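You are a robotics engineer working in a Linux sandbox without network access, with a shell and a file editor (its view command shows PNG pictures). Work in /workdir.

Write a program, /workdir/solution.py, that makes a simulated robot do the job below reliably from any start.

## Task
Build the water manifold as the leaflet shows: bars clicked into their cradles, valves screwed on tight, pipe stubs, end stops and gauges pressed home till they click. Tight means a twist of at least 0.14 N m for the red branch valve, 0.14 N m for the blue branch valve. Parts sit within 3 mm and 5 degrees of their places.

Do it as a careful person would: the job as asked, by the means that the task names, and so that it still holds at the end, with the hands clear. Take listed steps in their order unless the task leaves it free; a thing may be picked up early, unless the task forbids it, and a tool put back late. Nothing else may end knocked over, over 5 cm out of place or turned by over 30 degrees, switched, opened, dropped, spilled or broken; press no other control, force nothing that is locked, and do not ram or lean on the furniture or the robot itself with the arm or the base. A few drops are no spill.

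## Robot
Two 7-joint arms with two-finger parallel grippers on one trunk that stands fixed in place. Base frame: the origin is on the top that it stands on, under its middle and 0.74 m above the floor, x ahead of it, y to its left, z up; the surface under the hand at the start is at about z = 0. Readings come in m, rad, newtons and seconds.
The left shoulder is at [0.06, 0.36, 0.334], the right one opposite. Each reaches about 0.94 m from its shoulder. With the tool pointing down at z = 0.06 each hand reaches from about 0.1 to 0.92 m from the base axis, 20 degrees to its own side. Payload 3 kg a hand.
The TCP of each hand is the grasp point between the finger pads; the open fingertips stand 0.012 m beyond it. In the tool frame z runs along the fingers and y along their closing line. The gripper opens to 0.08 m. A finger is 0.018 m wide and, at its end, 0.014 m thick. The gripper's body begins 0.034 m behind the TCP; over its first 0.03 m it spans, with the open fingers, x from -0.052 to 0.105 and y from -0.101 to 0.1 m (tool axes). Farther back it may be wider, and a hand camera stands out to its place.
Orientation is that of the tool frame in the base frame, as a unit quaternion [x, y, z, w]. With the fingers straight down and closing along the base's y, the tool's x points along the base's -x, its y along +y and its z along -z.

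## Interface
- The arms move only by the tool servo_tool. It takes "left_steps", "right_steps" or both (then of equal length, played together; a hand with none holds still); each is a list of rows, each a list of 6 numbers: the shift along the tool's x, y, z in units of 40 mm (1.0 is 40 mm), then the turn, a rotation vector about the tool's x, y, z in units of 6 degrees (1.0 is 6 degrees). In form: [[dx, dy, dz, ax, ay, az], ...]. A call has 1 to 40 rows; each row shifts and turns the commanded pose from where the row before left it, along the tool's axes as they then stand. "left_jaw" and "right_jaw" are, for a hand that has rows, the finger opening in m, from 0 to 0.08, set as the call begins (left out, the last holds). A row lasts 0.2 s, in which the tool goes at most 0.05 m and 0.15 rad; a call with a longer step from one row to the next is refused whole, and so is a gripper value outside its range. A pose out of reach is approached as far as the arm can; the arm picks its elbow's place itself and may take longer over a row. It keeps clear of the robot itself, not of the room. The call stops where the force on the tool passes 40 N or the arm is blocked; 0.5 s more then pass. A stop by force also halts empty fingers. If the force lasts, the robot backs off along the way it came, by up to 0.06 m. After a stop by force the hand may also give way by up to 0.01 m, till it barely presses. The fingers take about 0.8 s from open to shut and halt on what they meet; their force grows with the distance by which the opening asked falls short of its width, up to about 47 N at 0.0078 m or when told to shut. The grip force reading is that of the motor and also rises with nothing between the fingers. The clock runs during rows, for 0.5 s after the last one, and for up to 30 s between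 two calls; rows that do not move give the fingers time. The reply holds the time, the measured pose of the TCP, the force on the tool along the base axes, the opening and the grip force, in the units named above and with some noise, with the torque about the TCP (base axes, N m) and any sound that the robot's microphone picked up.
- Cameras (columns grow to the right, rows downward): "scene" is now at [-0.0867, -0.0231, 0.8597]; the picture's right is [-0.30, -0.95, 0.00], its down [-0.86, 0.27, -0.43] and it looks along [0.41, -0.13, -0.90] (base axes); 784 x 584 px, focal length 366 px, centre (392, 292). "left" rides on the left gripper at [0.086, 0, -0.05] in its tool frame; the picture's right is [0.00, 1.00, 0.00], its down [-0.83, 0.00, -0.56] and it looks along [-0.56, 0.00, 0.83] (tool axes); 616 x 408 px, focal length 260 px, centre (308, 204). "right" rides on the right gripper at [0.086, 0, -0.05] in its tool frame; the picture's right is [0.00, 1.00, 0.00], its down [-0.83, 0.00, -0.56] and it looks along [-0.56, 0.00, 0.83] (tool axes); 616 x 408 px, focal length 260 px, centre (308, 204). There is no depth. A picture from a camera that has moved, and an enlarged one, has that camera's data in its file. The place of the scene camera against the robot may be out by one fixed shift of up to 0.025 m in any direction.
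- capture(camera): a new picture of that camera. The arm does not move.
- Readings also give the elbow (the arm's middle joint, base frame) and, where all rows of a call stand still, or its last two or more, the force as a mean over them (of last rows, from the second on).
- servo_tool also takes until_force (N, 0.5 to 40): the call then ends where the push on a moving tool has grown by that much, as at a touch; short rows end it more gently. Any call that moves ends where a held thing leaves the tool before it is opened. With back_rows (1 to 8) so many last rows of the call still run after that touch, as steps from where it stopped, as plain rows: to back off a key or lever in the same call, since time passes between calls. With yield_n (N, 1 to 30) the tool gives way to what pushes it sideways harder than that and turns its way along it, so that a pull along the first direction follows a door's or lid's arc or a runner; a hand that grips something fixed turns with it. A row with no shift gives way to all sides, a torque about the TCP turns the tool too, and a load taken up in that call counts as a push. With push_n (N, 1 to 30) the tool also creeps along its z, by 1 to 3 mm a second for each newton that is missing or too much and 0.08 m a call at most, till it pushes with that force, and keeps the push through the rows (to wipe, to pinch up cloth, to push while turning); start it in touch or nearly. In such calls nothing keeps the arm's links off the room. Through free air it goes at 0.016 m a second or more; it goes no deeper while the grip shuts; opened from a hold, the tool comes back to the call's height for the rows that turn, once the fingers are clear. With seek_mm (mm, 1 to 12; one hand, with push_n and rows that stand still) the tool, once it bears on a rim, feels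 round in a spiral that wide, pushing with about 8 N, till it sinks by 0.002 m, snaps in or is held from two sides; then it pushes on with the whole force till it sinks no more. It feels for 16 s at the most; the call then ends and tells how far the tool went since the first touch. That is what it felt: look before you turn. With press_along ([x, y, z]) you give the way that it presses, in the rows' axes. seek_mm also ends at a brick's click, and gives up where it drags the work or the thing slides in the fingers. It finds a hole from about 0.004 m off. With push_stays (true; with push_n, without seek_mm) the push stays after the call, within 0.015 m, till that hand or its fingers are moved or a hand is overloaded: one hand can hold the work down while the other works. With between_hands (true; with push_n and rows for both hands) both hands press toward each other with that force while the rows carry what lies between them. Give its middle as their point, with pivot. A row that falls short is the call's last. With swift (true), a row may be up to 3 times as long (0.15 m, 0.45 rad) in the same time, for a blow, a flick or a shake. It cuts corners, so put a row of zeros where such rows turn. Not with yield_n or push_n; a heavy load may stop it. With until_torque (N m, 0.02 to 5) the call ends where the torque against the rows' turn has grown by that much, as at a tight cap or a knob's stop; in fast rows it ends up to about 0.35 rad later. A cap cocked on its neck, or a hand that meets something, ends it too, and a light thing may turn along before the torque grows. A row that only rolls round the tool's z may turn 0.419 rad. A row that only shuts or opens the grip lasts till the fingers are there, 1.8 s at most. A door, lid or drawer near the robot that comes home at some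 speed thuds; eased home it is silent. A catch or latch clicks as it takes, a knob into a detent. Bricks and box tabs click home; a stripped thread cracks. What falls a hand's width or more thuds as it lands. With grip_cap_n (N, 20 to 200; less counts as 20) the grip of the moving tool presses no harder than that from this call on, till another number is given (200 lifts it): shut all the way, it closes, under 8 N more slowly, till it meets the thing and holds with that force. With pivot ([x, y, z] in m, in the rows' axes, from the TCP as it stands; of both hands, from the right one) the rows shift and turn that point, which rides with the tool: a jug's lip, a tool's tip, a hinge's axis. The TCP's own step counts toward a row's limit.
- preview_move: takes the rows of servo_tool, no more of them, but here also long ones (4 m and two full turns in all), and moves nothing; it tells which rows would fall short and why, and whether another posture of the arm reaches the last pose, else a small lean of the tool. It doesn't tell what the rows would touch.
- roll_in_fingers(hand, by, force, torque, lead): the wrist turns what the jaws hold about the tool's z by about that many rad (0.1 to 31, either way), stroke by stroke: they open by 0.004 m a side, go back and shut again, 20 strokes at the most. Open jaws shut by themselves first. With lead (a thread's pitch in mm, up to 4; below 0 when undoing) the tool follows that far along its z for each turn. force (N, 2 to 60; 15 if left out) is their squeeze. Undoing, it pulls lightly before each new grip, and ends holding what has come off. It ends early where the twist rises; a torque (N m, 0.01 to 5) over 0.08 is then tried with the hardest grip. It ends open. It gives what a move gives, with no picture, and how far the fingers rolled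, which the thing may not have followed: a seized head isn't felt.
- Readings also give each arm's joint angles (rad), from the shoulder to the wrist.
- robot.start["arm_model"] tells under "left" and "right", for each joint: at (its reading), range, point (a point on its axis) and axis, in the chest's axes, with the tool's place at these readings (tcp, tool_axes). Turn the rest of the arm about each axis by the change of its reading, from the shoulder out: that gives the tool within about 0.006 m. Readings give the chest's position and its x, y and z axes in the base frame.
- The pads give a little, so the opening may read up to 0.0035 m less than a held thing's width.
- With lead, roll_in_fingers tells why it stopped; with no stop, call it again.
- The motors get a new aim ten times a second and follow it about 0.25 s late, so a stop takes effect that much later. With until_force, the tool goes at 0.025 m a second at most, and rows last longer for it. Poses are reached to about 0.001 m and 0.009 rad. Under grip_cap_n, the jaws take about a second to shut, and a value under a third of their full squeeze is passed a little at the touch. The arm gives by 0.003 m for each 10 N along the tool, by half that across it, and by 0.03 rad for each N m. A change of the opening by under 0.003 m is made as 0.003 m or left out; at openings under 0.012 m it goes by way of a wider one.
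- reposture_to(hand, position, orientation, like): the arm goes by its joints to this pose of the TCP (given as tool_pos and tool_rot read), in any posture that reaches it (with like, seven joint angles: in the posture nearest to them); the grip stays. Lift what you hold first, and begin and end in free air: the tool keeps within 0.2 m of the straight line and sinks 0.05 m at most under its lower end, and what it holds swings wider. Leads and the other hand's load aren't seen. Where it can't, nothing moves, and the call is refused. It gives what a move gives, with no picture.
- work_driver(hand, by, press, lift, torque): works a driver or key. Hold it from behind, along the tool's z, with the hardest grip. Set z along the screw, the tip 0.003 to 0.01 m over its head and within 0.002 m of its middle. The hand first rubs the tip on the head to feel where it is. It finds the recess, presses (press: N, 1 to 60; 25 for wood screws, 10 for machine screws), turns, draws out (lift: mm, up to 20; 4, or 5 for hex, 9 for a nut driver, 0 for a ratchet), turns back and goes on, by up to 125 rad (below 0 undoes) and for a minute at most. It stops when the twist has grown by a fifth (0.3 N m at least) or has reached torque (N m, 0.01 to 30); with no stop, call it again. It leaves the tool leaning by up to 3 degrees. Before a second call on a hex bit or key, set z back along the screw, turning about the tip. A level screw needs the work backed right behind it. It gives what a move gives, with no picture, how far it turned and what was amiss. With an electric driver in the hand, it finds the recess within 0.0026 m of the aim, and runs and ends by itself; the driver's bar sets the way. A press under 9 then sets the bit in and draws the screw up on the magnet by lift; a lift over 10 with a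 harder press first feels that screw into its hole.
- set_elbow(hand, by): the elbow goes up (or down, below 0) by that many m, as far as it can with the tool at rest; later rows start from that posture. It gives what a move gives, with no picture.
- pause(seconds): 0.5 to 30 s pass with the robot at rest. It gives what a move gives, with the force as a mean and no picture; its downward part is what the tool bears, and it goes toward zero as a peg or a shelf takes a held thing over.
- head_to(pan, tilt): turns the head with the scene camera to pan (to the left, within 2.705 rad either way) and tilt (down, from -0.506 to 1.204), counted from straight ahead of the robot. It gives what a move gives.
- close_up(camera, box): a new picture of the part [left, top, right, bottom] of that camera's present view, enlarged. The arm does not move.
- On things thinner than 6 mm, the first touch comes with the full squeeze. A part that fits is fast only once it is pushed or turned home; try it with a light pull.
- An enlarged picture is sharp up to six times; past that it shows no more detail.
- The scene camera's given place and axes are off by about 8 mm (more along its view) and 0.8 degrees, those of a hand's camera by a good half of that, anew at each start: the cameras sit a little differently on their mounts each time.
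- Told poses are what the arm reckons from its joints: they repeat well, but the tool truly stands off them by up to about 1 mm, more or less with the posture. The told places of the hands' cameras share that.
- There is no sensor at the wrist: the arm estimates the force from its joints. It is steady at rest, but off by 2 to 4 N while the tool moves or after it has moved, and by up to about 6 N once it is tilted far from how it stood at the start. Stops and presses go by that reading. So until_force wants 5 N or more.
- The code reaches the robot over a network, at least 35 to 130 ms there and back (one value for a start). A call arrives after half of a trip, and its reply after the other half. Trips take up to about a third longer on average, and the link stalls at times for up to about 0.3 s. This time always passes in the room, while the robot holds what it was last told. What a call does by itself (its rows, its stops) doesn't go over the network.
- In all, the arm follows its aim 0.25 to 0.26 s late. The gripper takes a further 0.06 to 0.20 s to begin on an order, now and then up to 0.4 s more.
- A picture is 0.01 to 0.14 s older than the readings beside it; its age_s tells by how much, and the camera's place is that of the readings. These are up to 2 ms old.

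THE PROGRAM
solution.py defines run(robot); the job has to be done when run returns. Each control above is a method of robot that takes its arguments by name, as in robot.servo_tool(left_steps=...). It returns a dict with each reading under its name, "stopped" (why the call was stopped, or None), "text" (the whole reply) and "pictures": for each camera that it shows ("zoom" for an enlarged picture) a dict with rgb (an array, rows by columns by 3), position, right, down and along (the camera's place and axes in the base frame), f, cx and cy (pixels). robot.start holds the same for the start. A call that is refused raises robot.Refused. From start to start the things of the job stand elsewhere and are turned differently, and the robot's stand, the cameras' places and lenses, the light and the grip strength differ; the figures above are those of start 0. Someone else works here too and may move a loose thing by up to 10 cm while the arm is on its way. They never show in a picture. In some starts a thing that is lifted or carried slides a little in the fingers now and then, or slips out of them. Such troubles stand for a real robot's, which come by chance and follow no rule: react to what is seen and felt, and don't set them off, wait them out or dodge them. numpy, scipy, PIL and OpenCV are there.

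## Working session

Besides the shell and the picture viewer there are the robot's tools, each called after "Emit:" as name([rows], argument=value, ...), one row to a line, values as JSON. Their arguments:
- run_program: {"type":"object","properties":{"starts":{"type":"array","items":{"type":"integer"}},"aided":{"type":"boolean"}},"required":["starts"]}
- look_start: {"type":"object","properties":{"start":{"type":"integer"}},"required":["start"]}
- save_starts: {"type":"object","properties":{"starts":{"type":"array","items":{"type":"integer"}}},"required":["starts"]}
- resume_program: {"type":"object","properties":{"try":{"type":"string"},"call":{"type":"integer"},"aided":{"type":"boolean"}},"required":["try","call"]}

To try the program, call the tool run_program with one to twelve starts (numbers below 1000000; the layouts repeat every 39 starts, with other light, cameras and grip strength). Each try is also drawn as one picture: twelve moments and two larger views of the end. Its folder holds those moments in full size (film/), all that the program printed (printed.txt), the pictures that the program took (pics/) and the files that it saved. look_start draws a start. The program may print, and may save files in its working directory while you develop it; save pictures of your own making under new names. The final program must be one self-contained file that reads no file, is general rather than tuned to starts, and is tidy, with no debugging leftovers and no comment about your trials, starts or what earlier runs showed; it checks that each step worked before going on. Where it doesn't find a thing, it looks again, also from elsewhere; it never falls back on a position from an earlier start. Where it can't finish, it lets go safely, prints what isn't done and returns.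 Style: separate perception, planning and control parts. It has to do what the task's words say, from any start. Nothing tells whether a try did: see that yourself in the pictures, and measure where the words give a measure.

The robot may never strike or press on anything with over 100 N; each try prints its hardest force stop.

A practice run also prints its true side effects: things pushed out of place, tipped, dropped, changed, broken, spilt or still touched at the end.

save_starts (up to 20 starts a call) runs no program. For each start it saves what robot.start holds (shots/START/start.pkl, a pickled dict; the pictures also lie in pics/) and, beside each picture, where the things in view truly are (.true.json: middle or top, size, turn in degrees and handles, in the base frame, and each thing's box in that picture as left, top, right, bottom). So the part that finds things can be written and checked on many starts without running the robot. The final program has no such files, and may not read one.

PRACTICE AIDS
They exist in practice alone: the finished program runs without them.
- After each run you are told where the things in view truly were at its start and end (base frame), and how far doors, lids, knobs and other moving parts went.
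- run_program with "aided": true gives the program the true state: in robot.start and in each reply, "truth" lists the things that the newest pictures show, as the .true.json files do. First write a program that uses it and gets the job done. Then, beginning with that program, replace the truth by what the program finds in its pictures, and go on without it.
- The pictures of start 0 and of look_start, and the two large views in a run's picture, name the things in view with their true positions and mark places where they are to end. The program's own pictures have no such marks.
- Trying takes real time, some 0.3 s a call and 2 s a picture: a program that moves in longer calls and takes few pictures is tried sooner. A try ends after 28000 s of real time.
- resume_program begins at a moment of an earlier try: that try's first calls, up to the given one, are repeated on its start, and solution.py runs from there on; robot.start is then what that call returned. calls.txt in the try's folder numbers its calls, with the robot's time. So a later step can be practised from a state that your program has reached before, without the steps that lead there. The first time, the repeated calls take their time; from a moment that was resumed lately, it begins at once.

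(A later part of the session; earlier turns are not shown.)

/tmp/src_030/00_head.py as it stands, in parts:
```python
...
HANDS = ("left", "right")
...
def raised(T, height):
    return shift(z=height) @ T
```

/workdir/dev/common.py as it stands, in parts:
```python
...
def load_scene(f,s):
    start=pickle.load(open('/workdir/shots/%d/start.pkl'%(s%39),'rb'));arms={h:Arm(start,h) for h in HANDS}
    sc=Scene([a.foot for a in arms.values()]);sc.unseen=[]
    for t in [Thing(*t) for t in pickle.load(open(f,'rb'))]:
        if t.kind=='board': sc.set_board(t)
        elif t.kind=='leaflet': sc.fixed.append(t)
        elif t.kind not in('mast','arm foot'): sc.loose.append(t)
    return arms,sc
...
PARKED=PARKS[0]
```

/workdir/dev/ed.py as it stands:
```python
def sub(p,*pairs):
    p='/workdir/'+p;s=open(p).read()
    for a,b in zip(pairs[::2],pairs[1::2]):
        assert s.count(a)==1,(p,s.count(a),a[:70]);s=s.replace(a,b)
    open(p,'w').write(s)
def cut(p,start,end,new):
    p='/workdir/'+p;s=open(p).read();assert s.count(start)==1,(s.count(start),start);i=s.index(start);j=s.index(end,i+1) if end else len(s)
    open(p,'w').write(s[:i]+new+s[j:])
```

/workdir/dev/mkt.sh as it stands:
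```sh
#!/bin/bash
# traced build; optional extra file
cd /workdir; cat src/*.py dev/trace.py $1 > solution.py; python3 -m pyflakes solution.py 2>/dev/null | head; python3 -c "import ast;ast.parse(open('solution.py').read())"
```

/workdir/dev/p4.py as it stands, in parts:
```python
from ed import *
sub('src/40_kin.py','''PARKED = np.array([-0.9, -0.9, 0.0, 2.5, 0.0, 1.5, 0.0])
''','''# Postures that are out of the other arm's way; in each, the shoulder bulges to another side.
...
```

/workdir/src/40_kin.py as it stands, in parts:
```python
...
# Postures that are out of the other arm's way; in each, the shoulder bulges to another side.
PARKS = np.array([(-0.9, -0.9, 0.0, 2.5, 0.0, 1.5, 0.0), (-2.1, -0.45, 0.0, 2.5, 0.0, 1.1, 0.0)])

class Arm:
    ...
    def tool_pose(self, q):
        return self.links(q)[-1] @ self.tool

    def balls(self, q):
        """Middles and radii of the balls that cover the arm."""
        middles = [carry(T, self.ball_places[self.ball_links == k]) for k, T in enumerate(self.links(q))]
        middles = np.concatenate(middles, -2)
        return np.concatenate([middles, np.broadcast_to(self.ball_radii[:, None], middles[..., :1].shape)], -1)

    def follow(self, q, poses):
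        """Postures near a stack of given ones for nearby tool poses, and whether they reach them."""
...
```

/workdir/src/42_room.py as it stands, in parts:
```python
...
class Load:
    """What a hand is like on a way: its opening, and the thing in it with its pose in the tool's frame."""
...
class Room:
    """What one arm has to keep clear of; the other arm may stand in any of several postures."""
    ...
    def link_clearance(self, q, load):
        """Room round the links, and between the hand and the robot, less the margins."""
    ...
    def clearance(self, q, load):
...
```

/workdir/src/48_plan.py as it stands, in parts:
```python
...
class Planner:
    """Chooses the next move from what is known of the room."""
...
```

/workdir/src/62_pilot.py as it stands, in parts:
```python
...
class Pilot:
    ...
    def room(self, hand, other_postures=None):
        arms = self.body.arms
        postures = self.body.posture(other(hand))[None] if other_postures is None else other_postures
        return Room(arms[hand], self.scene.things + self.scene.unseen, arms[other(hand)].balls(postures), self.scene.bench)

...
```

```bash
cd /workdir; cat > /tmp/a.py <<'E'
import sys;sys.path.insert(0,'/workdir/dev')
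from t_plan import *
S=[]
for s,f in ((26,'runs/030_start26/scene.pkl'),(1,'runs/030_start1/scene.pkl'),(4,'v/scene4.pkl')):
    arms,sc=load_scene(f,s);S.append((arms,sc,Planner(arms,sc,lambda h:PARKED)))
low=np.array([ 1.013,  0.655,  0.346,  1.77 , -0.302,  0.769, -0.845])
for q1 in (-2.0,-2.2,-2.4):
  for q2,q4 in ((-.5,2.3),(-.6,2.3),(-.6,2.45),(-.7,2.5),(-.75,2.4),(-.9,2.5)):
    q=np.array([q1,q2,0,q4,0,np.pi-q4-q2,0]);arms,sc,P=S[0]
    R=Room(arms['left'],sc.things,arms['right'].balls(q[None]),sc.bench)
    hi=arms['left'].follow(low[None],raised(arms['left'].tool_pose(low),.12)[None])[0]
    print(q,arms['right'].tool_pose(q)[:3,3],R.link_clearance(np.r_[low[None],hi],Load(.036)),[round(float(P.room(h,sc.things).clearance(q[None],Load(.08))[0]),3) for a,sc,P in S for h in HANDS])
E
python3 /tmp/a.py
```

```text
[-2.    -0.5    0.     2.3    0.     1.342  0.   ] [-0.107 -0.725  0.437] [ 0.01  -0.032] [0.03, 0.03, 0.03, 0.03, 0.03, -0.061]
[-2.    -0.6    0.     2.3    0.     1.442  0.   ] [-0.093 -0.696  0.467] [ 0.005 -0.049] [0.03, 0.03, 0.03, 0.03, 0.03, -0.032]
[-2.    -0.6    0.     2.45   0.     1.292  0.   ] [-0.094 -0.696  0.408] [ 0.005 -0.049] [0.024, 0.03, 0.024, 0.03, 0.03, -0.032]
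[-2.    -0.7    0.     2.5    0.     1.342  0.   ] [-0.081 -0.669  0.415] [ 0.001 -0.066] [0.03, 0.03, 0.03, 0.03, 0.03, -0.005]
[-2.    -0.75   0.     2.4    0.     1.492  0.   ] [-0.074 -0.653  0.466] [-0.001 -0.074] [0.03, 0.03, 0.03, 0.03, 0.03, 0.011]
[-2.    -0.9    0.     2.5    0.     1.542  0.   ] [-0.056 -0.613  0.459] [-0.01  -0.101] [0.03, 0.03, 0.03, 0.03, 0.03, 0.03]
[-2.2   -0.5    0.     2.3    0.     1.342  0.   ] [-0.176 -0.685  0.437] [ 0.012 -0.029] [0.03, 0.03, 0.03, 0.03, 0.03, -0.033]
[-2.2   -0.6    0.     2.3    0.     1.442  0.   ] [-0.157 -0.658  0.467] [ 0.007 -0.044] [0.03, 0.03, 0.03, 0.03, 0.03, -0.006]
[-2.2   -0.6    0.     2.45   0.     1.292  0.   ] [-0.157 -0.659  0.408] [ 0.007 -0.044] [0.024, 0.03, 0.024, 0.03, 0.03, -0.007]
[-2.2   -0.7    0.     2.5    0.     1.342  0.   ] [-0.14  -0.635  0.415] [ 0.002 -0.059] [0.03, 0.03, 0.03, 0.03, 0.03, 0.017]
[-2.2   -0.75   0.     2.4    0.     1.492  0.   ] [-0.13  -0.621  0.466] [-0.001 -0.065] [0.03, 0.03, 0.03, 0.03, 0.03, 0.03]
[-2.2   -0.9    0.     2.5    0.     1.542  0.   ] [-0.103 -0.585  0.459] [-0.013 -0.094] [0.03, 0.03, 0.03, 0.03, 0.03, 0.03]
[-2.4   -0.5    0.     2.3    0.     1.342  0.   ] [-0.236 -0.631  0.437] [ 0.016 -0.035] [0.03, 0.03, 0.03, 0.03, 0.03, 0.01]
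[-2.4   -0.6    0.     2.3    0.     1.442  0.   ] [-0.212 -0.609  0.467] [ 0.009 -0.053] [0.03, 0.03, 0.03, 0.03, 0.03, 0.03]
[-2.4   -0.6    0.     2.45   0.     1.292  0.   ] [-0.212 -0.61   0.408] [ 0.009 -0.053] [0.024, 0.03, 0.024, 0.03, 0.03, 0.024]
[-2.4   -0.7    0.     2.5    0.     1.342  0.   ] [-0.191 -0.59   0.415] [-0.002 -0.069] [0.03, 0.03, 0.03, 0.03, 0.03, 0.03]
[-2.4   -0.75   0.     2.4    0.     1.492  0.   ] [-0.178 -0.578  0.466] [-0.008 -0.076] [0.03, 0.03, 0.03, 0.03, 0.03, 0.03]
[-2.4   -0.9    0.     2.5    0.     1.542  0.   ] [-0.145 -0.548  0.459] [-0.024 -0.097] [0.03, 0.03, 0.03, 0.03, 0.03, 0.03]
```

```bash
cd /workdir; ls runs/030_start26 runs/030_start26/film | head -40
```

```text
runs/030_start26:
calls.txt
dump.pkl
film
film.png
log.txt
o0099_hold.jpg
o0105_hold.jpg
o0128_hold.jpg
o0137_hold.jpg
o0141_hold.jpg
o0175_unconf.jpg
o0191_upd.jpg
o0203_unconf.jpg
o0218_upd.jpg
o0234_upd.jpg
o0246_unconf.jpg
o0261_upd.jpg
o0273_unconf.jpg
o0288_upd.jpg
o0300_unconf.jpg
o0316_upd.jpg
o0332_upd.jpg
o0344_unconf.jpg
o0359_upd.jpg
o0371_unconf.jpg
o0387_upd.jpg
o0399_unconf.jpg
o0415_upd.jpg
o0427_unconf.jpg
o0443_upd.jpg
o0459_upd.jpg
o0471_unconf.jpg
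o0486_upd.jpg
o0498_unconf.jpg
o0514_upd.jpg
o0526_unconf.jpg
o0542_upd.jpg
o0554_unconf.jpg
o0570_upd.jpg
```

View /workdir/runs/030_start26/film.png

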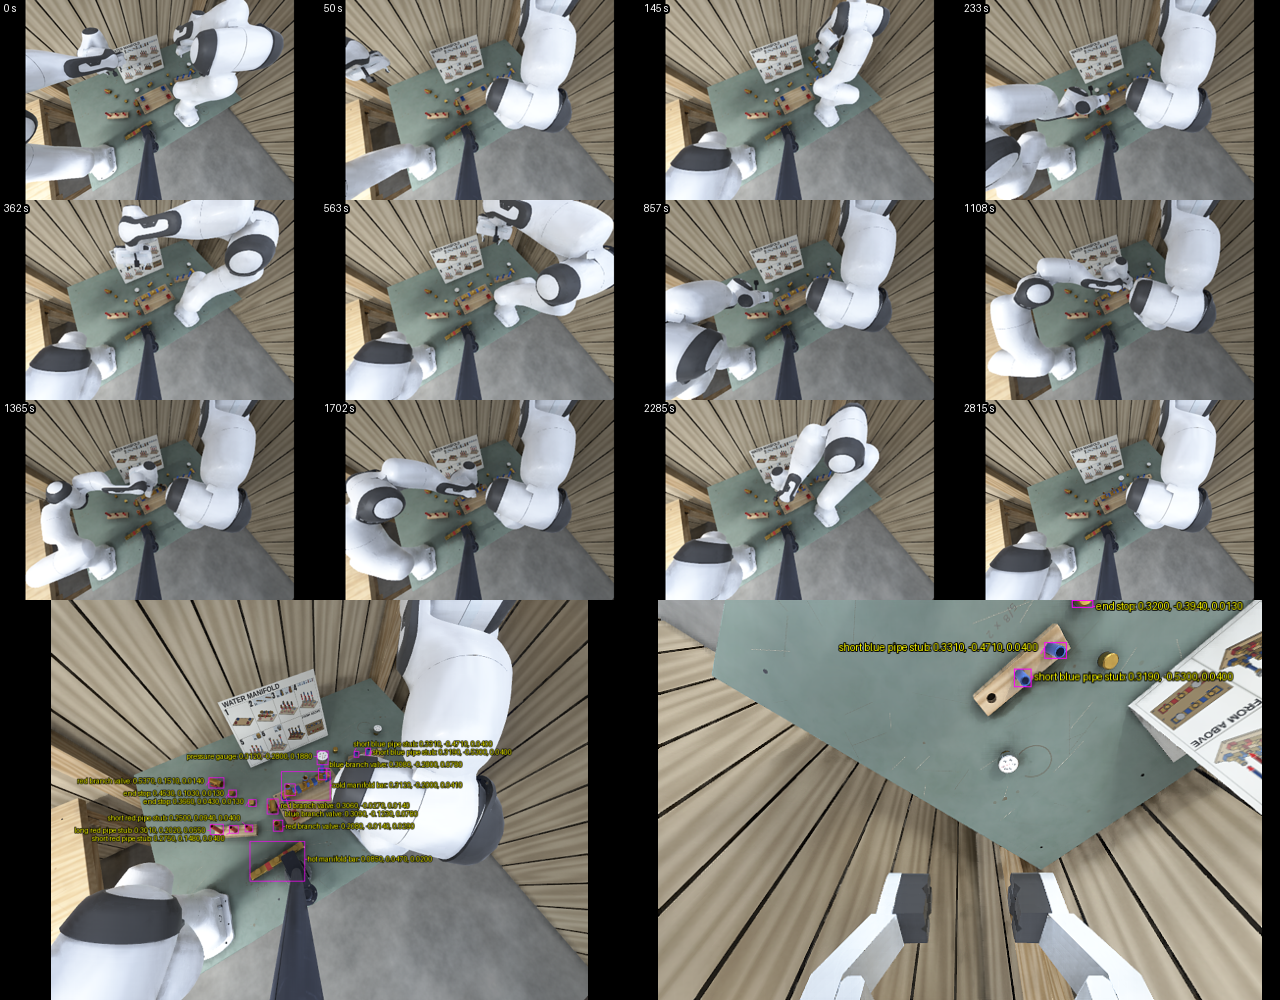

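```bash
cd /workdir; python3 - <<'E'
import sys;sys.path.insert(0,'dev')
from ed import *
sub('src/40_kin.py','(-2.1, -0.45, 0.0, 2.5, 0.0, 1.1, 0.0)','(-2.55, -0.05, 0.0, 2.1, 0.0, 1.1, 0.0)')
E
cat > /tmp/a.py <<'E'
import sys;sys.path.insert(0,'/workdir/dev')
from t_plan import *
S=[]
for s,f in ((26,'runs/030_start26/scene.pkl'),(1,'runs/030_start1/scene.pkl'),(4,'v/scene4.pkl')):
    arms,sc=load_scene(f,s);S.append((arms,sc,Planner(arms,sc,lambda h:PARKED)))
low=np.array([ 1.013,  0.655,  0.346,  1.77 , -0.302,  0.769, -0.845])
q=PARKS[1];arms,sc,P=S[0]
R=Room(arms['left'],sc.things,arms['right'].balls(q[None]),sc.bench)
hi=arms['left'].follow(low[None],raised(arms['left'].tool_pose(low),.12)[None])[0]
print(q,arms['right'].tool_pose(q)[:3,3],R.link_clearance(np.r_[low[None],hi],Load(.036)),[round(float(P.room(h,sc.things).clearance(q[None],Load(.08))[0]),3) for a,sc,P in S for h in HANDS])
E
python3 /tmp/a.py; bash dev/mkt.sh dev/x3.py
```

```text
[-2.55 -0.05  0.    2.1   0.    1.1   0.  ] [-0.381 -0.657  0.342] [0.015 0.029] [-0.042, 0.03, -0.042, 0.03, 0.03, -0.042]
```

Emit:
run_program(starts=[0,1,2,3,4,5,7,10,13,16,21,31])

```text
start 0: the program ran to its end; ended at 1292 s after 999 calls; force stops 0; side effects: none; picture: runs/032_start0/film.png
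truly, at the start (base frame, m): hot manifold bar middle [0.15, 0.171, 0.02], turned -107.0 degrees; red branch valve middle [0.371, 0.022, 0.014], turned -170.0 degrees; long red pipe stub middle [0.374, 0.219, 0.055], turned -76.0 degrees; pressure gauge middle [0.522, -0.159, 0.02], turned -81.0 degrees; red branch valve middle [0.259, 0.068, 0.029], turned -90.0 degrees; short red pipe stub middle [0.388, 0.16, 0.04], turned -76.0 degrees; end stop middle [0.476, 0.183, 0.013], turned -71.0 degrees; red branch valve middle [0.334, 0.294, 0.014], turned -5.0 degrees; short red pipe stub middle [0.402, 0.102, 0.04], turned -76.0 degrees; end stop middle [0.592, 0.208, 0.013], turned -99.0 degrees; cold manifold bar middle [0.302, -0.477, 0.02], turned -72.0 degrees; blue branch valve middle [0.143, -0.232, 0.014], turned -10.0 degrees; short blue pipe stub middle [0.423, -0.42, 0.04], turned -92.0 degrees; end stop middle [0.498, -0.392, 0.013], turned -95.0 degrees; blue branch valve middle [0.587, -0.538, 0.014], turned 129.0 degrees; short blue pipe stub middle [0.422, -0.48, 0.04], turned -92.0 degrees
truly, at the end (base frame, m): hot manifold bar middle [0.15, 0.171, 0.02], turned -107.0 degrees; red branch valve middle [0.371, 0.022, 0.014], turned -170.0 degrees; long red pipe stub middle [0.374, 0.219, 0.055], turned -76.0 degrees; pressure gauge middle [0.522, -0.159, 0.02], turned -81.0 degrees; red branch valve middle [0.259, 0.068, 0.029], turned -90.0 degrees; short red pipe stub middle [0.388, 0.16, 0.04], turned -76.0 degrees; end stop middle [0.476, 0.183, 0.013], turned -71.0 degrees; red branch valve middle [0.334, 0.294, 0.014], turned -5.0 degrees; short red pipe stub middle [0.402, 0.102, 0.04], turned -76.0 degrees; end stop middle [0.592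, 0.208, 0.013], turned -99.0 degrees; cold manifold bar middle [0.362, -0.15, 0.04], turned 90.0 degrees; blue branch valve middle [0.358, -0.071, 0.077], turned -71.0 degrees; short blue pipe stub middle [0.423, -0.42, 0.04], turned -92.0 degrees; end stop middle [0.498, -0.392, 0.013], turned -95.0 degrees; blue branch valve middle [0.358, -0.231, 0.077], turned -72.0 degrees; short blue pipe stub middle [0.422, -0.48, 0.04], turned -92.0 degrees
The manifold is built.

start 1: the program ran to its end; ended at 1072 s after 747 calls; force stops 0; side effects: none; picture: runs/032_start1/film.png
truly, at the start (base frame, m): hot manifold bar middle [0.201, 0.101, 0.02], turned -70.0 degrees; red branch valve middle [0.451, -0.119, 0.014], turned -170.0 degrees; long red pipe stub middle [0.417, 0.123, 0.055], turned -88.0 degrees; pressure gauge middle [0.473, -0.224, 0.02], turned -148.0 degrees; red branch valve middle [0.332, 0.077, 0.029], turned -80.0 degrees; short red pipe stub middle [0.419, 0.063, 0.04], turned -88.0 degrees; end stop middle [0.53, 0.004, 0.013], turned -111.0 degrees; red branch valve middle [0.686, 0.063, 0.014], turned 63.0 degrees; short red pipe stub middle [0.421, 0.003, 0.04], turned -88.0 degrees; end stop middle [0.53, 0.146, 0.013], turned -115.0 degrees; cold manifold bar middle [0.111, -0.482, 0.014], turned -173.0 degrees; blue branch valve middle [0.439, -0.374, 0.014], turned 72.0 degrees; short blue pipe stub middle [0.34, -0.445, 0.04], turned -97.0 degrees; end stop middle [0.436, -0.455, 0.013], turned -71.0 degrees; blue branch valve middle [0.478, -0.615, 0.014], turned 142.0 degrees; short blue pipe stub middle [0.333, -0.504, 0.04], turned -97.0 degrees
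truly, at the end (base frame, m): hot manifold bar middle [0.201, 0.101, 0.02], turned -70.0 degrees; red branch valve middle [0.451, -0.119, 0.014], turned -170.0 degrees; long red pipe stub middle [0.417, 0.123, 0.055], turned -88.0 degrees; pressure gauge middle [0.473, -0.224, 0.02], turned -148.0 degrees; red branch valve middle [0.332, 0.077, 0.029], turned -80.0 degrees; short red pipe stub middle [0.419, 0.063, 0.04], turned -88.0 degrees; end stop middle [0.53, 0.004, 0.013], turned -111.0 degrees; red branch valve middle [0.686, 0.063, 0.014], turned 63.0 degrees; short red pipe stub middle [0.421, 0.003, 0.04], turned -88.0 degrees; end stop middle [0.53, 0.146, 0.013], turned -115.0 degrees; cold manifold bar middle [0.362, -0.25, 0.04], turned -90.0 degrees; blue branch valve middle [0.358, -0.25, 0.083], turned -89.0 degrees; short blue pipe stub middle [0.34, -0.445, 0.04], turned -97.0 degrees; end stop middle [0.436, -0.455, 0.013], turned -71.0 degrees; blue branch valve middle [0.358, -0.33, 0.077], turned -88.0 degrees; short blue pipe stub middle [0.333, -0.504, 0.04], turned -97.0 degrees
Not done: blue valve

start 2: the program ran to its end; ended at 389 s after 287 calls; force stops 7, the hardest at 44 N; side effects: none; picture: runs/032_start2/film.png
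truly, at the start (base frame, m): hot manifold bar middle [0.168, 0.195, 0.02], turned -89.0 degrees; red branch valve middle [0.156, -0.076, 0.014], turned 15.0 degrees; long red pipe stub middle [0.374, 0.237, 0.055], turned -85.0 degrees; pressure gauge middle [0.472, -0.025, 0.02], turned -126.0 degrees; red branch valve middle [0.255, 0.134, 0.029], turned -68.0 degrees; short red pipe stub middle [0.379, 0.177, 0.04], turned -85.0 degrees; end stop middle [0.454, 0.154, 0.013], turned -61.0 degrees; red branch valve middle [0.185, 0.371, 0.014], turned 91.0 degrees; short red pipe stub middle [0.384, 0.117, 0.04], turned -85.0 degrees; end stop middle [0.477, 0.335, 0.013], turned -83.0 degrees; cold manifold bar middle [0.189, -0.413, 0.014], turned 73.0 degrees; blue branch valve middle [0.472, -0.181, 0.014], turned -88.0 degrees; short blue pipe stub middle [0.396, -0.309, 0.04], turned -98.0 degrees; end stop middle [0.458, -0.243, 0.013], turned -75.0 degrees; blue branch valve middle [0.302, -0.42, 0.014], turned 99.0 degrees; short blue pipe stub middle [0.387, -0.368, 0.04], turned -98.0 degrees
truly, at the end (base frame, m): hot manifold bar middle [0.168, 0.195, 0.02], turned -89.0 degrees; red branch valve middle [0.156, -0.076, 0.014], turned 15.0 degrees; long red pipe stub middle [0.374, 0.237, 0.055], turned -85.0 degrees; pressure gauge middle [0.472, -0.025, 0.02], turned -126.0 degrees; red branch valve middle [0.255, 0.134, 0.029], turned -68.0 degrees; short red pipe stub middle [0.379, 0.177, 0.04], turned -85.0 degrees; end stop middle [0.454, 0.154, 0.013], turned -61.0 degrees; red branch valve middle [0.185, 0.371, 0.014], turned 91.0 degrees; short red pipe stub middle [0.384, 0.117, 0.04], turned -85.0 degrees; end stop middle [0.477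, 0.335, 0.013], turned -83.0 degrees; cold manifold bar middle [0.362, -0.109, 0.046], turned -90.0 degrees; blue branch valve middle [0.472, -0.181, 0.014], turned -88.0 degrees; short blue pipe stub middle [0.396, -0.309, 0.04], turned -98.0 degrees; end stop middle [0.458, -0.243, 0.013], turned -75.0 degrees; blue branch valve middle [0.302, -0.42, 0.014], turned 99.0 degrees; short blue pipe stub middle [0.387, -0.368, 0.04], turned -98.0 degrees
Not done: blue bar, blue valve, blue valve, blue valve

start 3: the program ran to its end; ended at 1448 s after 1123 calls; force stops 0; side effects: none; picture: runs/032_start3/film.png
truly, at the start (base frame, m): hot manifold bar middle [0.238, 0.089, 0.02], turned -93.0 degrees; red branch valve middle [0.071, -0.112, 0.014], turned -44.0 degrees; long red pipe stub middle [0.396, 0.157, 0.055], turned -87.0 degrees; pressure gauge middle [0.295, -0.083, 0.02], turned -146.0 degrees; red branch valve middle [0.321, 0.014, 0.014], turned 107.0 degrees; short red pipe stub middle [0.399, 0.098, 0.04], turned -87.0 degrees; end stop middle [0.549, 0.063, 0.013], turned -84.0 degrees; red branch valve middle [0.411, 0.242, 0.014], turned 167.0 degrees; short red pipe stub middle [0.402, 0.038, 0.04], turned -87.0 degrees; end stop middle [0.477, 0.087, 0.013], turned -94.0 degrees; cold manifold bar middle [0.138, -0.609, 0.014], turned 131.0 degrees; blue branch valve middle [0.375, -0.423, 0.014], turned -8.0 degrees; short blue pipe stub middle [0.393, -0.547, 0.04], turned -96.0 degrees; end stop middle [0.48, -0.503, 0.013], turned -59.0 degrees; blue branch valve middle [0.624, -0.517, 0.014], turned 65.0 degrees; short blue pipe stub middle [0.387, -0.607, 0.04], turned -96.0 degrees
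truly, at the end (base frame, m): hot manifold bar middle [0.238, 0.089, 0.02], turned -93.0 degrees; red branch valve middle [0.071, -0.112, 0.014], turned -44.0 degrees; long red pipe stub middle [0.396, 0.157, 0.055], turned -87.0 degrees; pressure gauge middle [0.295, -0.083, 0.02], turned -146.0 degrees; red branch valve middle [0.321, 0.014, 0.014], turned 107.0 degrees; short red pipe stub middle [0.399, 0.098, 0.04], turned -87.0 degrees; end stop middle [0.549, 0.063, 0.013], turned -84.0 degrees; red branch valve middle [0.411, 0.242, 0.014], turned 167.0 degrees; short red pipe stub middle [0.402, 0.038, 0.04], turned -87.0 degrees; end stop middle [0.477, 0.087, 0.013], turned -94.0 degrees; cold manifold bar middle [0.362, -0.25, 0.04], turned -90.0 degrees; blue branch valve middle [0.358, -0.252, 0.077], turned -67.0 degrees; short blue pipe stub middle [0.393, -0.547, 0.04], turned -96.0 degrees; end stop middle [0.48, -0.503, 0.013], turned -59.0 degrees; blue branch valve middle [0.359, -0.171, 0.077], turned -68.0 degrees; short blue pipe stub middle [0.387, -0.607, 0.04], turned -96.0 degrees
The manifold is built.

start 4: the program ran to its end; ended at 1640 s after 1203 calls; force stops 0; side effects: none; picture: runs/032_start4/film.png
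truly, at the start (base frame, m): red branch valve middle [0.494, 0.451, 0.014], turned 111.0 degrees; long red pipe stub middle [0.424, 0.597, 0.055], turned -90.0 degrees; pressure gauge middle [0.507, 0.298, 0.02], turned 169.0 degrees; red branch valve middle [0.302, 0.515, 0.029], turned -51.0 degrees; short red pipe stub middle [0.424, 0.537, 0.04], turned -90.0 degrees; end stop middle [0.365, 0.617, 0.013], turned -82.0 degrees; red branch valve middle [0.64, 0.615, 0.014], turned -70.0 degrees; short red pipe stub middle [0.424, 0.477, 0.04], turned -90.0 degrees; end stop middle [0.406, 0.685, 0.013], turned -73.0 degrees; cold manifold bar middle [0.154, -0.105, 0.014], turned 93.0 degrees; blue branch valve middle [0.186, 0.091, 0.014], turned 174.0 degrees; short blue pipe stub middle [0.382, -0.02, 0.04], turned -87.0 degrees; end stop middle [0.389, 0.064, 0.013], turned -103.0 degrees; blue branch valve middle [0.452, -0.235, 0.014], turned -72.0 degrees; short blue pipe stub middle [0.384, -0.08, 0.04], turned -87.0 degrees; end stop middle [0.477, -0.07, 0.013], turned -117.0 degrees
truly, at the end (base frame, m): red branch valve middle [0.494, 0.451, 0.014], turned 111.0 degrees; long red pipe stub middle [0.424, 0.597, 0.055], turned -90.0 degrees; pressure gauge middle [0.507, 0.298, 0.02], turned 169.0 degrees; red branch valve middle [0.302, 0.515, 0.029], turned -51.0 degrees; short red pipe stub middle [0.424, 0.537, 0.04], turned -90.0 degrees; end stop middle [0.365, 0.617, 0.013], turned -82.0 degrees; red branch valve middle [0.64, 0.615, 0.014], turned -70.0 degrees; short red pipe stub middle [0.424, 0.477, 0.04], turned -90.0 degrees; end stop middle [0.406, 0.685, 0.013], turned -73.0 degrees; cold manifold bar middle [0.362, 0.25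, 0.04], turned -90.0 degrees; blue branch valve middle [0.358, 0.329, 0.077], turned -68.0 degrees; short blue pipe stub middle [0.382, -0.02, 0.04], turned -87.0 degrees; end stop middle [0.389, 0.064, 0.013], turned -103.0 degrees; blue branch valve middle [0.358, 0.249, 0.077], turned -70.0 degrees; short blue pipe stub middle [0.384, -0.08, 0.04], turned -87.0 degrees; end stop middle [0.477, -0.07, 0.013], turned -117.0 degrees
The manifold is built.

start 5: the program ran to its end; ended at 1455 s after 1147 calls; force stops 0; side effects: none; picture: runs/032_start5/film.png
truly, at the start (base frame, m): hot manifold bar middle [0.195, 0.185, 0.02], turned -107.0 degrees; red branch valve middle [0.191, -0.093, 0.014], turned 34.0 degrees; long red pipe stub middle [0.392, 0.216, 0.055], turned -94.0 degrees; pressure gauge middle [0.511, 0.003, 0.02], turned -68.0 degrees; red branch valve middle [0.285, 0.06, 0.029], turned -77.0 degrees; short red pipe stub middle [0.387, 0.157, 0.04], turned -94.0 degrees; end stop middle [0.449, 0.038, 0.013], turned -81.0 degrees; red branch valve middle [0.583, 0.21, 0.014], turned -37.0 degrees; short red pipe stub middle [0.383, 0.097, 0.04], turned -94.0 degrees; end stop middle [0.441, 0.303, 0.013], turned -69.0 degrees; cold manifold bar middle [0.2, -0.49, 0.014], turned 12.0 degrees; blue branch valve middle [0.256, -0.368, 0.014], turned 155.0 degrees; short blue pipe stub middle [0.388, -0.379, 0.04], turned -89.0 degrees; end stop middle [0.463, -0.402, 0.013], turned -72.0 degrees; blue branch valve middle [0.467, -0.539, 0.014], turned 130.0 degrees; short blue pipe stub middle [0.389, -0.439, 0.04], turned -89.0 degrees
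truly, at the end (base frame, m): hot manifold bar middle [0.195, 0.185, 0.02], turned -107.0 degrees; red branch valve middle [0.191, -0.093, 0.014], turned 34.0 degrees; long red pipe stub middle [0.392, 0.216, 0.055], turned -94.0 degrees; pressure gauge middle [0.511, 0.003, 0.02], turned -68.0 degrees; red branch valve middle [0.285, 0.06, 0.029], turned -77.0 degrees; short red pipe stub middle [0.387, 0.157, 0.04], turned -94.0 degrees; end stop middle [0.449, 0.038, 0.013], turned -81.0 degrees; red branch valve middle [0.583, 0.21, 0.014], turned -37.0 degrees; short red pipe stub middle [0.383, 0.097, 0.04], turned -94.0 degrees; end stop middle [0.441, 0.303, 0.013], turned -69.0 degrees; cold manifold bar middle [0.362, -0.15, 0.04], turned -90.0 degrees; blue branch valve middle [0.358, -0.151, 0.077], turned -66.0 degrees; short blue pipe stub middle [0.388, -0.379, 0.04], turned -89.0 degrees; end stop middle [0.463, -0.402, 0.013], turned -72.0 degrees; blue branch valve middle [0.358, -0.071, 0.077], turned -73.0 degrees; short blue pipe stub middle [0.389, -0.439, 0.04], turned -89.0 degrees
The manifold is built.

start 7: the program ran to its end; ended at 1545 s after 1159 calls; force stops 1, the hardest at 40 N; side effects: none; picture: runs/032_start7/film.png
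truly, at the start (base frame, m): hot manifold bar middle [0.155, 0.073, 0.02], turned -98.0 degrees; red branch valve middle [0.495, -0.049, 0.014], turned 102.0 degrees; long red pipe stub middle [0.382, 0.142, 0.055], turned -76.0 degrees; pressure gauge middle [0.296, -0.023, 0.02], turned 92.0 degrees; red branch valve middle [0.294, 0.067, 0.029], turned -94.0 degrees; short red pipe stub middle [0.396, 0.084, 0.04], turned -76.0 degrees; end stop middle [0.355, -0.066, 0.013], turned -80.0 degrees; red branch valve middle [0.546, 0.087, 0.014], turned -141.0 degrees; short red pipe stub middle [0.41, 0.026, 0.04], turned -76.0 degrees; end stop middle [0.481, 0.181, 0.013], turned -102.0 degrees; cold manifold bar middle [0.098, -0.57, 0.014], turned 133.0 degrees; blue branch valve middle [0.378, -0.435, 0.014], turned 111.0 degrees; short blue pipe stub middle [0.381, -0.516, 0.04], turned -74.0 degrees; end stop middle [0.499, -0.477, 0.013], turned -116.0 degrees; blue branch valve middle [0.277, -0.588, 0.014], turned -5.0 degrees; short blue pipe stub middle [0.398, -0.574, 0.04], turned -74.0 degrees
truly, at the end (base frame, m): hot manifold bar middle [0.155, 0.073, 0.02], turned -98.0 degrees; red branch valve middle [0.495, -0.049, 0.014], turned 102.0 degrees; long red pipe stub middle [0.382, 0.142, 0.055], turned -76.0 degrees; pressure gauge middle [0.296, -0.023, 0.02], turned 92.0 degrees; red branch valve middle [0.294, 0.067, 0.029], turned -94.0 degrees; short red pipe stub middle [0.396, 0.084, 0.04], turned -76.0 degrees; end stop middle [0.355, -0.066, 0.013], turned -80.0 degrees; red branch valve middle [0.546, 0.087, 0.014], turned -141.0 degrees; short red pipe stub middle [0.41, 0.026, 0.04], turned -76.0 degrees; end stop middle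 [0.481, 0.181, 0.013], turned -102.0 degrees; cold manifold bar middle [0.362, -0.25, 0.041], turned -90.0 degrees; blue branch valve middle [0.359, -0.331, 0.079], turned -67.0 degrees; short blue pipe stub middle [0.381, -0.516, 0.04], turned -74.0 degrees; end stop middle [0.499, -0.477, 0.013], turned -116.0 degrees; blue branch valve middle [0.358, -0.251, 0.079], turned -71.0 degrees; short blue pipe stub middle [0.398, -0.574, 0.04], turned -74.0 degrees
The manifold is built.

start 10: the program ran to its end; ended at 940 s after 682 calls; force stops 0; side effects: none; picture: runs/032_start10/film.png
truly, at the start (base frame, m): hot manifold bar middle [0.223, 0.045, 0.02], turned -90.0 degrees; red branch valve middle [0.153, -0.043, 0.014], turned -18.0 degrees; long red pipe stub middle [0.346, 0.132, 0.055], turned -76.0 degrees; pressure gauge middle [0.287, -0.08, 0.02], turned 170.0 degrees; red branch valve middle [0.392, -0.062, 0.029], turned -112.0 degrees; short red pipe stub middle [0.361, 0.074, 0.04], turned -76.0 degrees; end stop middle [0.463, 0.096, 0.013], turned -51.0 degrees; red branch valve middle [0.542, 0.147, 0.014], turned -34.0 degrees; short red pipe stub middle [0.376, 0.015, 0.04], turned -76.0 degrees; end stop middle [0.449, 0.203, 0.013], turned -110.0 degrees; blue branch valve middle [0.461, -0.355, 0.014], turned -116.0 degrees; short blue pipe stub middle [0.39, -0.518, 0.04], turned -76.0 degrees; end stop middle [0.525, -0.44, 0.013], turned -97.0 degrees; blue branch valve middle [0.578, -0.516, 0.014], turned -171.0 degrees; short blue pipe stub middle [0.404, -0.577, 0.04], turned -76.0 degrees; end stop middle [0.509, -0.547, 0.013], turned -67.0 degrees
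truly, at the end (base frame, m): hot manifold bar middle [0.223, 0.045, 0.02], turned -90.0 degrees; red branch valve middle [0.153, -0.043, 0.014], turned -18.0 degrees; long red pipe stub middle [0.346, 0.132, 0.055], turned -76.0 degrees; pressure gauge middle [0.287, -0.08, 0.02], turned 170.0 degrees; red branch valve middle [0.392, -0.062, 0.029], turned -112.0 degrees; short red pipe stub middle [0.361, 0.074, 0.04], turned -76.0 degrees; end stop middle [0.463, 0.096, 0.013], turned -51.0 degrees; red branch valve middle [0.542, 0.147, 0.014], turned -34.0 degrees; short red pipe stub middle [0.376, 0.015, 0.04], turned -76.0 degrees; end stop middle [0.449, 0.203, 0.013], turned -110.0 degrees; cold manifold bar middle [0.362, -0.25, 0.04], turned -90.0 degrees; blue branch valve middle [0.358, -0.25, 0.083], turned -93.0 degrees; short blue pipe stub middle [0.39, -0.518, 0.04], turned -76.0 degrees; end stop middle [0.525, -0.44, 0.013], turned -97.0 degrees; blue branch valve middle [0.358, -0.33, 0.083], turned -90.0 degrees; short blue pipe stub middle [0.404, -0.577, 0.04], turned -76.0 degrees
Not done: blue valve, blue valve

start 13: the program ran to its end; ended at 976 s after 720 calls; force stops 1, the hardest at 40 N; side effects: none; picture: runs/032_start13/film.png
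truly, at the start (base frame, m): hot manifold bar middle [0.153, 0.088, 0.02], turned -76.0 degrees; red branch valve middle [0.513, -0.198, 0.014], turned 71.0 degrees; long red pipe stub middle [0.36, 0.118, 0.055], turned -67.0 degrees; pressure gauge middle [0.318, -0.078, 0.02], turned -65.0 degrees; red branch valve middle [0.276, 0.085, 0.014], turned 63.0 degrees; short red pipe stub middle [0.384, 0.063, 0.04], turned -67.0 degrees; end stop middle [0.488, 0.086, 0.013], turned -71.0 degrees; red branch valve middle [0.648, 0.101, 0.014], turned 171.0 degrees; short red pipe stub middle [0.407, 0.008, 0.04], turned -67.0 degrees; end stop middle [0.504, 0.184, 0.013], turned -90.0 degrees; cold manifold bar middle [0.179, -0.51, 0.014], turned -178.0 degrees; blue branch valve middle [0.432, -0.249, 0.014], turned -121.0 degrees; short blue pipe stub middle [0.361, -0.483, 0.04], turned -101.0 degrees; end stop middle [0.489, -0.483, 0.013], turned -79.0 degrees; blue branch valve middle [0.342, -0.712, 0.014], turned 130.0 degrees; short blue pipe stub middle [0.35, -0.542, 0.04], turned -101.0 degrees
truly, at the end (base frame, m): hot manifold bar middle [0.153, 0.088, 0.02], turned -76.0 degrees; red branch valve middle [0.513, -0.198, 0.014], turned 71.0 degrees; long red pipe stub middle [0.36, 0.118, 0.055], turned -67.0 degrees; pressure gauge middle [0.318, -0.078, 0.02], turned -65.0 degrees; red branch valve middle [0.276, 0.085, 0.014], turned 63.0 degrees; short red pipe stub middle [0.384, 0.063, 0.04], turned -67.0 degrees; end stop middle [0.488, 0.086, 0.013], turned -71.0 degrees; red branch valve middle [0.648, 0.101, 0.014], turned 171.0 degrees; short red pipe stub middle [0.407, 0.008, 0.04], turned -67.0 degrees; end stop middle [0.504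, 0.184, 0.013], turned -90.0 degrees; cold manifold bar middle [0.362, -0.25, 0.04], turned -90.0 degrees; blue branch valve middle [0.304, -0.184, 0.025], turned -42.0 degrees; short blue pipe stub middle [0.361, -0.483, 0.04], turned -101.0 degrees; end stop middle [0.489, -0.483, 0.013], turned -79.0 degrees; blue branch valve middle [0.301, -0.294, 0.029], turned 73.0 degrees; short blue pipe stub middle [0.35, -0.542, 0.04], turned -101.0 degrees
Not done: blue valve, blue valve, blue valve

start 16: the program ran to its end; ended at 1604 s after 1149 calls; force stops 0; side effects: none; picture: runs/032_start16/film.png
truly, at the start (base frame, m): hot manifold bar middle [0.15, 0.078, 0.02], turned -94.0 degrees; red branch valve middle [0.039, -0.149, 0.014], turned 104.0 degrees; long red pipe stub middle [0.335, 0.124, 0.055], turned -88.0 degrees; pressure gauge middle [0.439, 0.032, 0.02], turned 17.0 degrees; red branch valve middle [0.272, 0.064, 0.029], turned -73.0 degrees; short red pipe stub middle [0.338, 0.064, 0.04], turned -88.0 degrees; end stop middle [0.523, 0.081, 0.013], turned -93.0 degrees; red branch valve middle [0.231, 0.272, 0.014], turned 38.0 degrees; short red pipe stub middle [0.34, 0.004, 0.04], turned -88.0 degrees; end stop middle [0.466, 0.107, 0.013], turned -60.0 degrees; cold manifold bar middle [0.057, -0.528, 0.014], turned -139.0 degrees; blue branch valve middle [0.106, -0.21, 0.014], turned -88.0 degrees; short blue pipe stub middle [0.26, -0.414, 0.04], turned -93.0 degrees; end stop middle [0.396, -0.344, 0.013], turned -97.0 degrees; blue branch valve middle [0.307, -0.669, 0.014], turned 126.0 degrees; short blue pipe stub middle [0.256, -0.474, 0.04], turned -93.0 degrees
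truly, at the end (base frame, m): hot manifold bar middle [0.15, 0.078, 0.02], turned -94.0 degrees; red branch valve middle [0.039, -0.149, 0.014], turned 104.0 degrees; long red pipe stub middle [0.335, 0.124, 0.055], turned -88.0 degrees; pressure gauge middle [0.439, 0.032, 0.02], turned 17.0 degrees; red branch valve middle [0.272, 0.064, 0.029], turned -73.0 degrees; short red pipe stub middle [0.338, 0.064, 0.04], turned -88.0 degrees; end stop middle [0.523, 0.081, 0.013], turned -93.0 degrees; red branch valve middle [0.231, 0.272, 0.014], turned 38.0 degrees; short red pipe stub middle [0.34, 0.004, 0.04], turned -88.0 degrees; end stop middle [0.466, 0.107, 0.013], turned -60.0 degrees; cold manifold bar middle [0.312, -0.2, 0.04], turned -90.0 degrees; blue branch valve middle [0.308, -0.201, 0.077], turned -68.0 degrees; end stop middle [0.396, -0.344, 0.013], turned -97.0 degrees; blue branch valve middle [0.308, -0.121, 0.077], turned -69.0 degrees; short blue pipe stub middle [0.256, -0.474, 0.04], turned -93.0 degrees; end stop middle [0.352, -0.591, 0.013], turned 84.0 degrees
The manifold is built.

start 21: the program ran to its end; ended at 976 s after 690 calls; force stops 0; side effects: none; picture: runs/032_start21/film.png
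truly, at the start (base frame, m): hot manifold bar middle [0.173, 0.589, 0.02], turned -59.0 degrees; red branch valve middle [0.46, 0.261, 0.014], turned -57.0 degrees; long red pipe stub middle [0.41, 0.627, 0.055], turned -108.0 degrees; pressure gauge middle [0.474, 0.428, 0.02], turned 37.0 degrees; red branch valve middle [0.297, 0.551, 0.029], turned -122.0 degrees; short red pipe stub middle [0.391, 0.57, 0.04], turned -108.0 degrees; end stop middle [0.473, 0.525, 0.013], turned -81.0 degrees; red branch valve middle [0.341, 0.727, 0.014], turned 38.0 degrees; short red pipe stub middle [0.372, 0.513, 0.04], turned -108.0 degrees; end stop middle [0.503, 0.62, 0.013], turned -169.0 degrees; cold manifold bar middle [0.232, -0.058, 0.02], turned -98.0 degrees; blue branch valve middle [0.142, 0.167, 0.014], turned -104.0 degrees; short blue pipe stub middle [0.413, 0.048, 0.04], turned -90.0 degrees; end stop middle [0.494, 0.147, 0.013], turned -90.0 degrees; blue branch valve middle [0.526, -0.189, 0.014], turned -161.0 degrees; short blue pipe stub middle [0.413, -0.012, 0.04], turned -90.0 degrees
truly, at the end (base frame, m): hot manifold bar middle [0.173, 0.589, 0.02], turned -59.0 degrees; red branch valve middle [0.46, 0.261, 0.014], turned -57.0 degrees; long red pipe stub middle [0.41, 0.627, 0.055], turned -108.0 degrees; pressure gauge middle [0.474, 0.428, 0.02], turned 37.0 degrees; red branch valve middle [0.297, 0.551, 0.029], turned -122.0 degrees; short red pipe stub middle [0.391, 0.57, 0.04], turned -108.0 degrees; end stop middle [0.473, 0.525, 0.013], turned -81.0 degrees; red branch valve middle [0.341, 0.727, 0.014], turned 38.0 degrees; short red pipe stub middle [0.372, 0.513, 0.04], turned -108.0 degrees; end stop middle [0.503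, 0.62, 0.013], turned -169.0 degrees; cold manifold bar middle [0.362, 0.25, 0.04], turned -90.0 degrees; blue branch valve middle [0.358, 0.17, 0.077], turned -87.0 degrees; short blue pipe stub middle [0.413, 0.048, 0.04], turned -90.0 degrees; end stop middle [0.494, 0.147, 0.013], turned -90.0 degrees; blue branch valve middle [0.358, 0.251, 0.077], turned -93.0 degrees; short blue pipe stub middle [0.413, -0.012, 0.04], turned -90.0 degrees
Not done: blue valve

start 31: the program ran to its end; ended at 1724 s after 1221 calls; force stops 0; side effects: none; picture: runs/032_start31/film.png
truly, at the start (base frame, m): hot manifold bar middle [0.093, 0.031, 0.02], turned -96.0 degrees; red branch valve middle [0.207, 0.007, 0.014], turned -19.0 degrees; long red pipe stub middle [0.343, 0.162, 0.055], turned -79.0 degrees; pressure gauge middle [0.409, -0.175, 0.02], turned 122.0 degrees; red branch valve middle [0.252, 0.084, 0.029], turned -100.0 degrees; short red pipe stub middle [0.355, 0.103, 0.04], turned -79.0 degrees; end stop middle [0.553, -0.005, 0.013], turned -98.0 degrees; red branch valve middle [0.344, 0.257, 0.014], turned -14.0 degrees; short red pipe stub middle [0.366, 0.044, 0.04], turned -79.0 degrees; end stop middle [0.484, 0.083, 0.013], turned -120.0 degrees; blue branch valve middle [0.405, -0.352, 0.014], turned 73.0 degrees; short blue pipe stub middle [0.337, -0.452, 0.04], turned -90.0 degrees; end stop middle [0.42, -0.428, 0.013], turned -117.0 degrees; blue branch valve middle [0.391, -0.652, 0.014], turned -98.0 degrees; short blue pipe stub middle [0.337, -0.512, 0.04], turned -90.0 degrees; end stop middle [0.402, -0.563, 0.013], turned -123.0 degrees
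truly, at the end (base frame, m): hot manifold bar middle [0.093, 0.031, 0.02], turned -96.0 degrees; red branch valve middle [0.207, 0.007, 0.014], turned -19.0 degrees; long red pipe stub middle [0.343, 0.162, 0.055], turned -79.0 degrees; pressure gauge middle [0.397, -0.103, 0.02], turned 122.0 degrees; red branch valve middle [0.252, 0.084, 0.029], turned -100.0 degrees; short red pipe stub middle [0.355, 0.103, 0.04], turned -79.0 degrees; end stop middle [0.553, -0.005, 0.013], turned -98.0 degrees; red branch valve middle [0.344, 0.257, 0.014], turned -14.0 degrees; short red pipe stub middle [0.366, 0.044, 0.04], turned -79.0 degrees; end stop middle [0.484, 0.083, 0.013], turned -120.0 degrees; cold manifold bar middle [0.312, -0.2, 0.04], turned 90.0 degrees; blue branch valve middle [0.309, -0.121, 0.077], turned -68.0 degrees; short blue pipe stub middle [0.337, -0.452, 0.04], turned -90.0 degrees; end stop middle [0.42, -0.428, 0.013], turned -117.0 degrees; blue branch valve middle [0.308, -0.201, 0.077], turned -68.0 degrees; short blue pipe stub middle [0.337, -0.512, 0.04], turned -90.0 degrees
The manifold is built.
```

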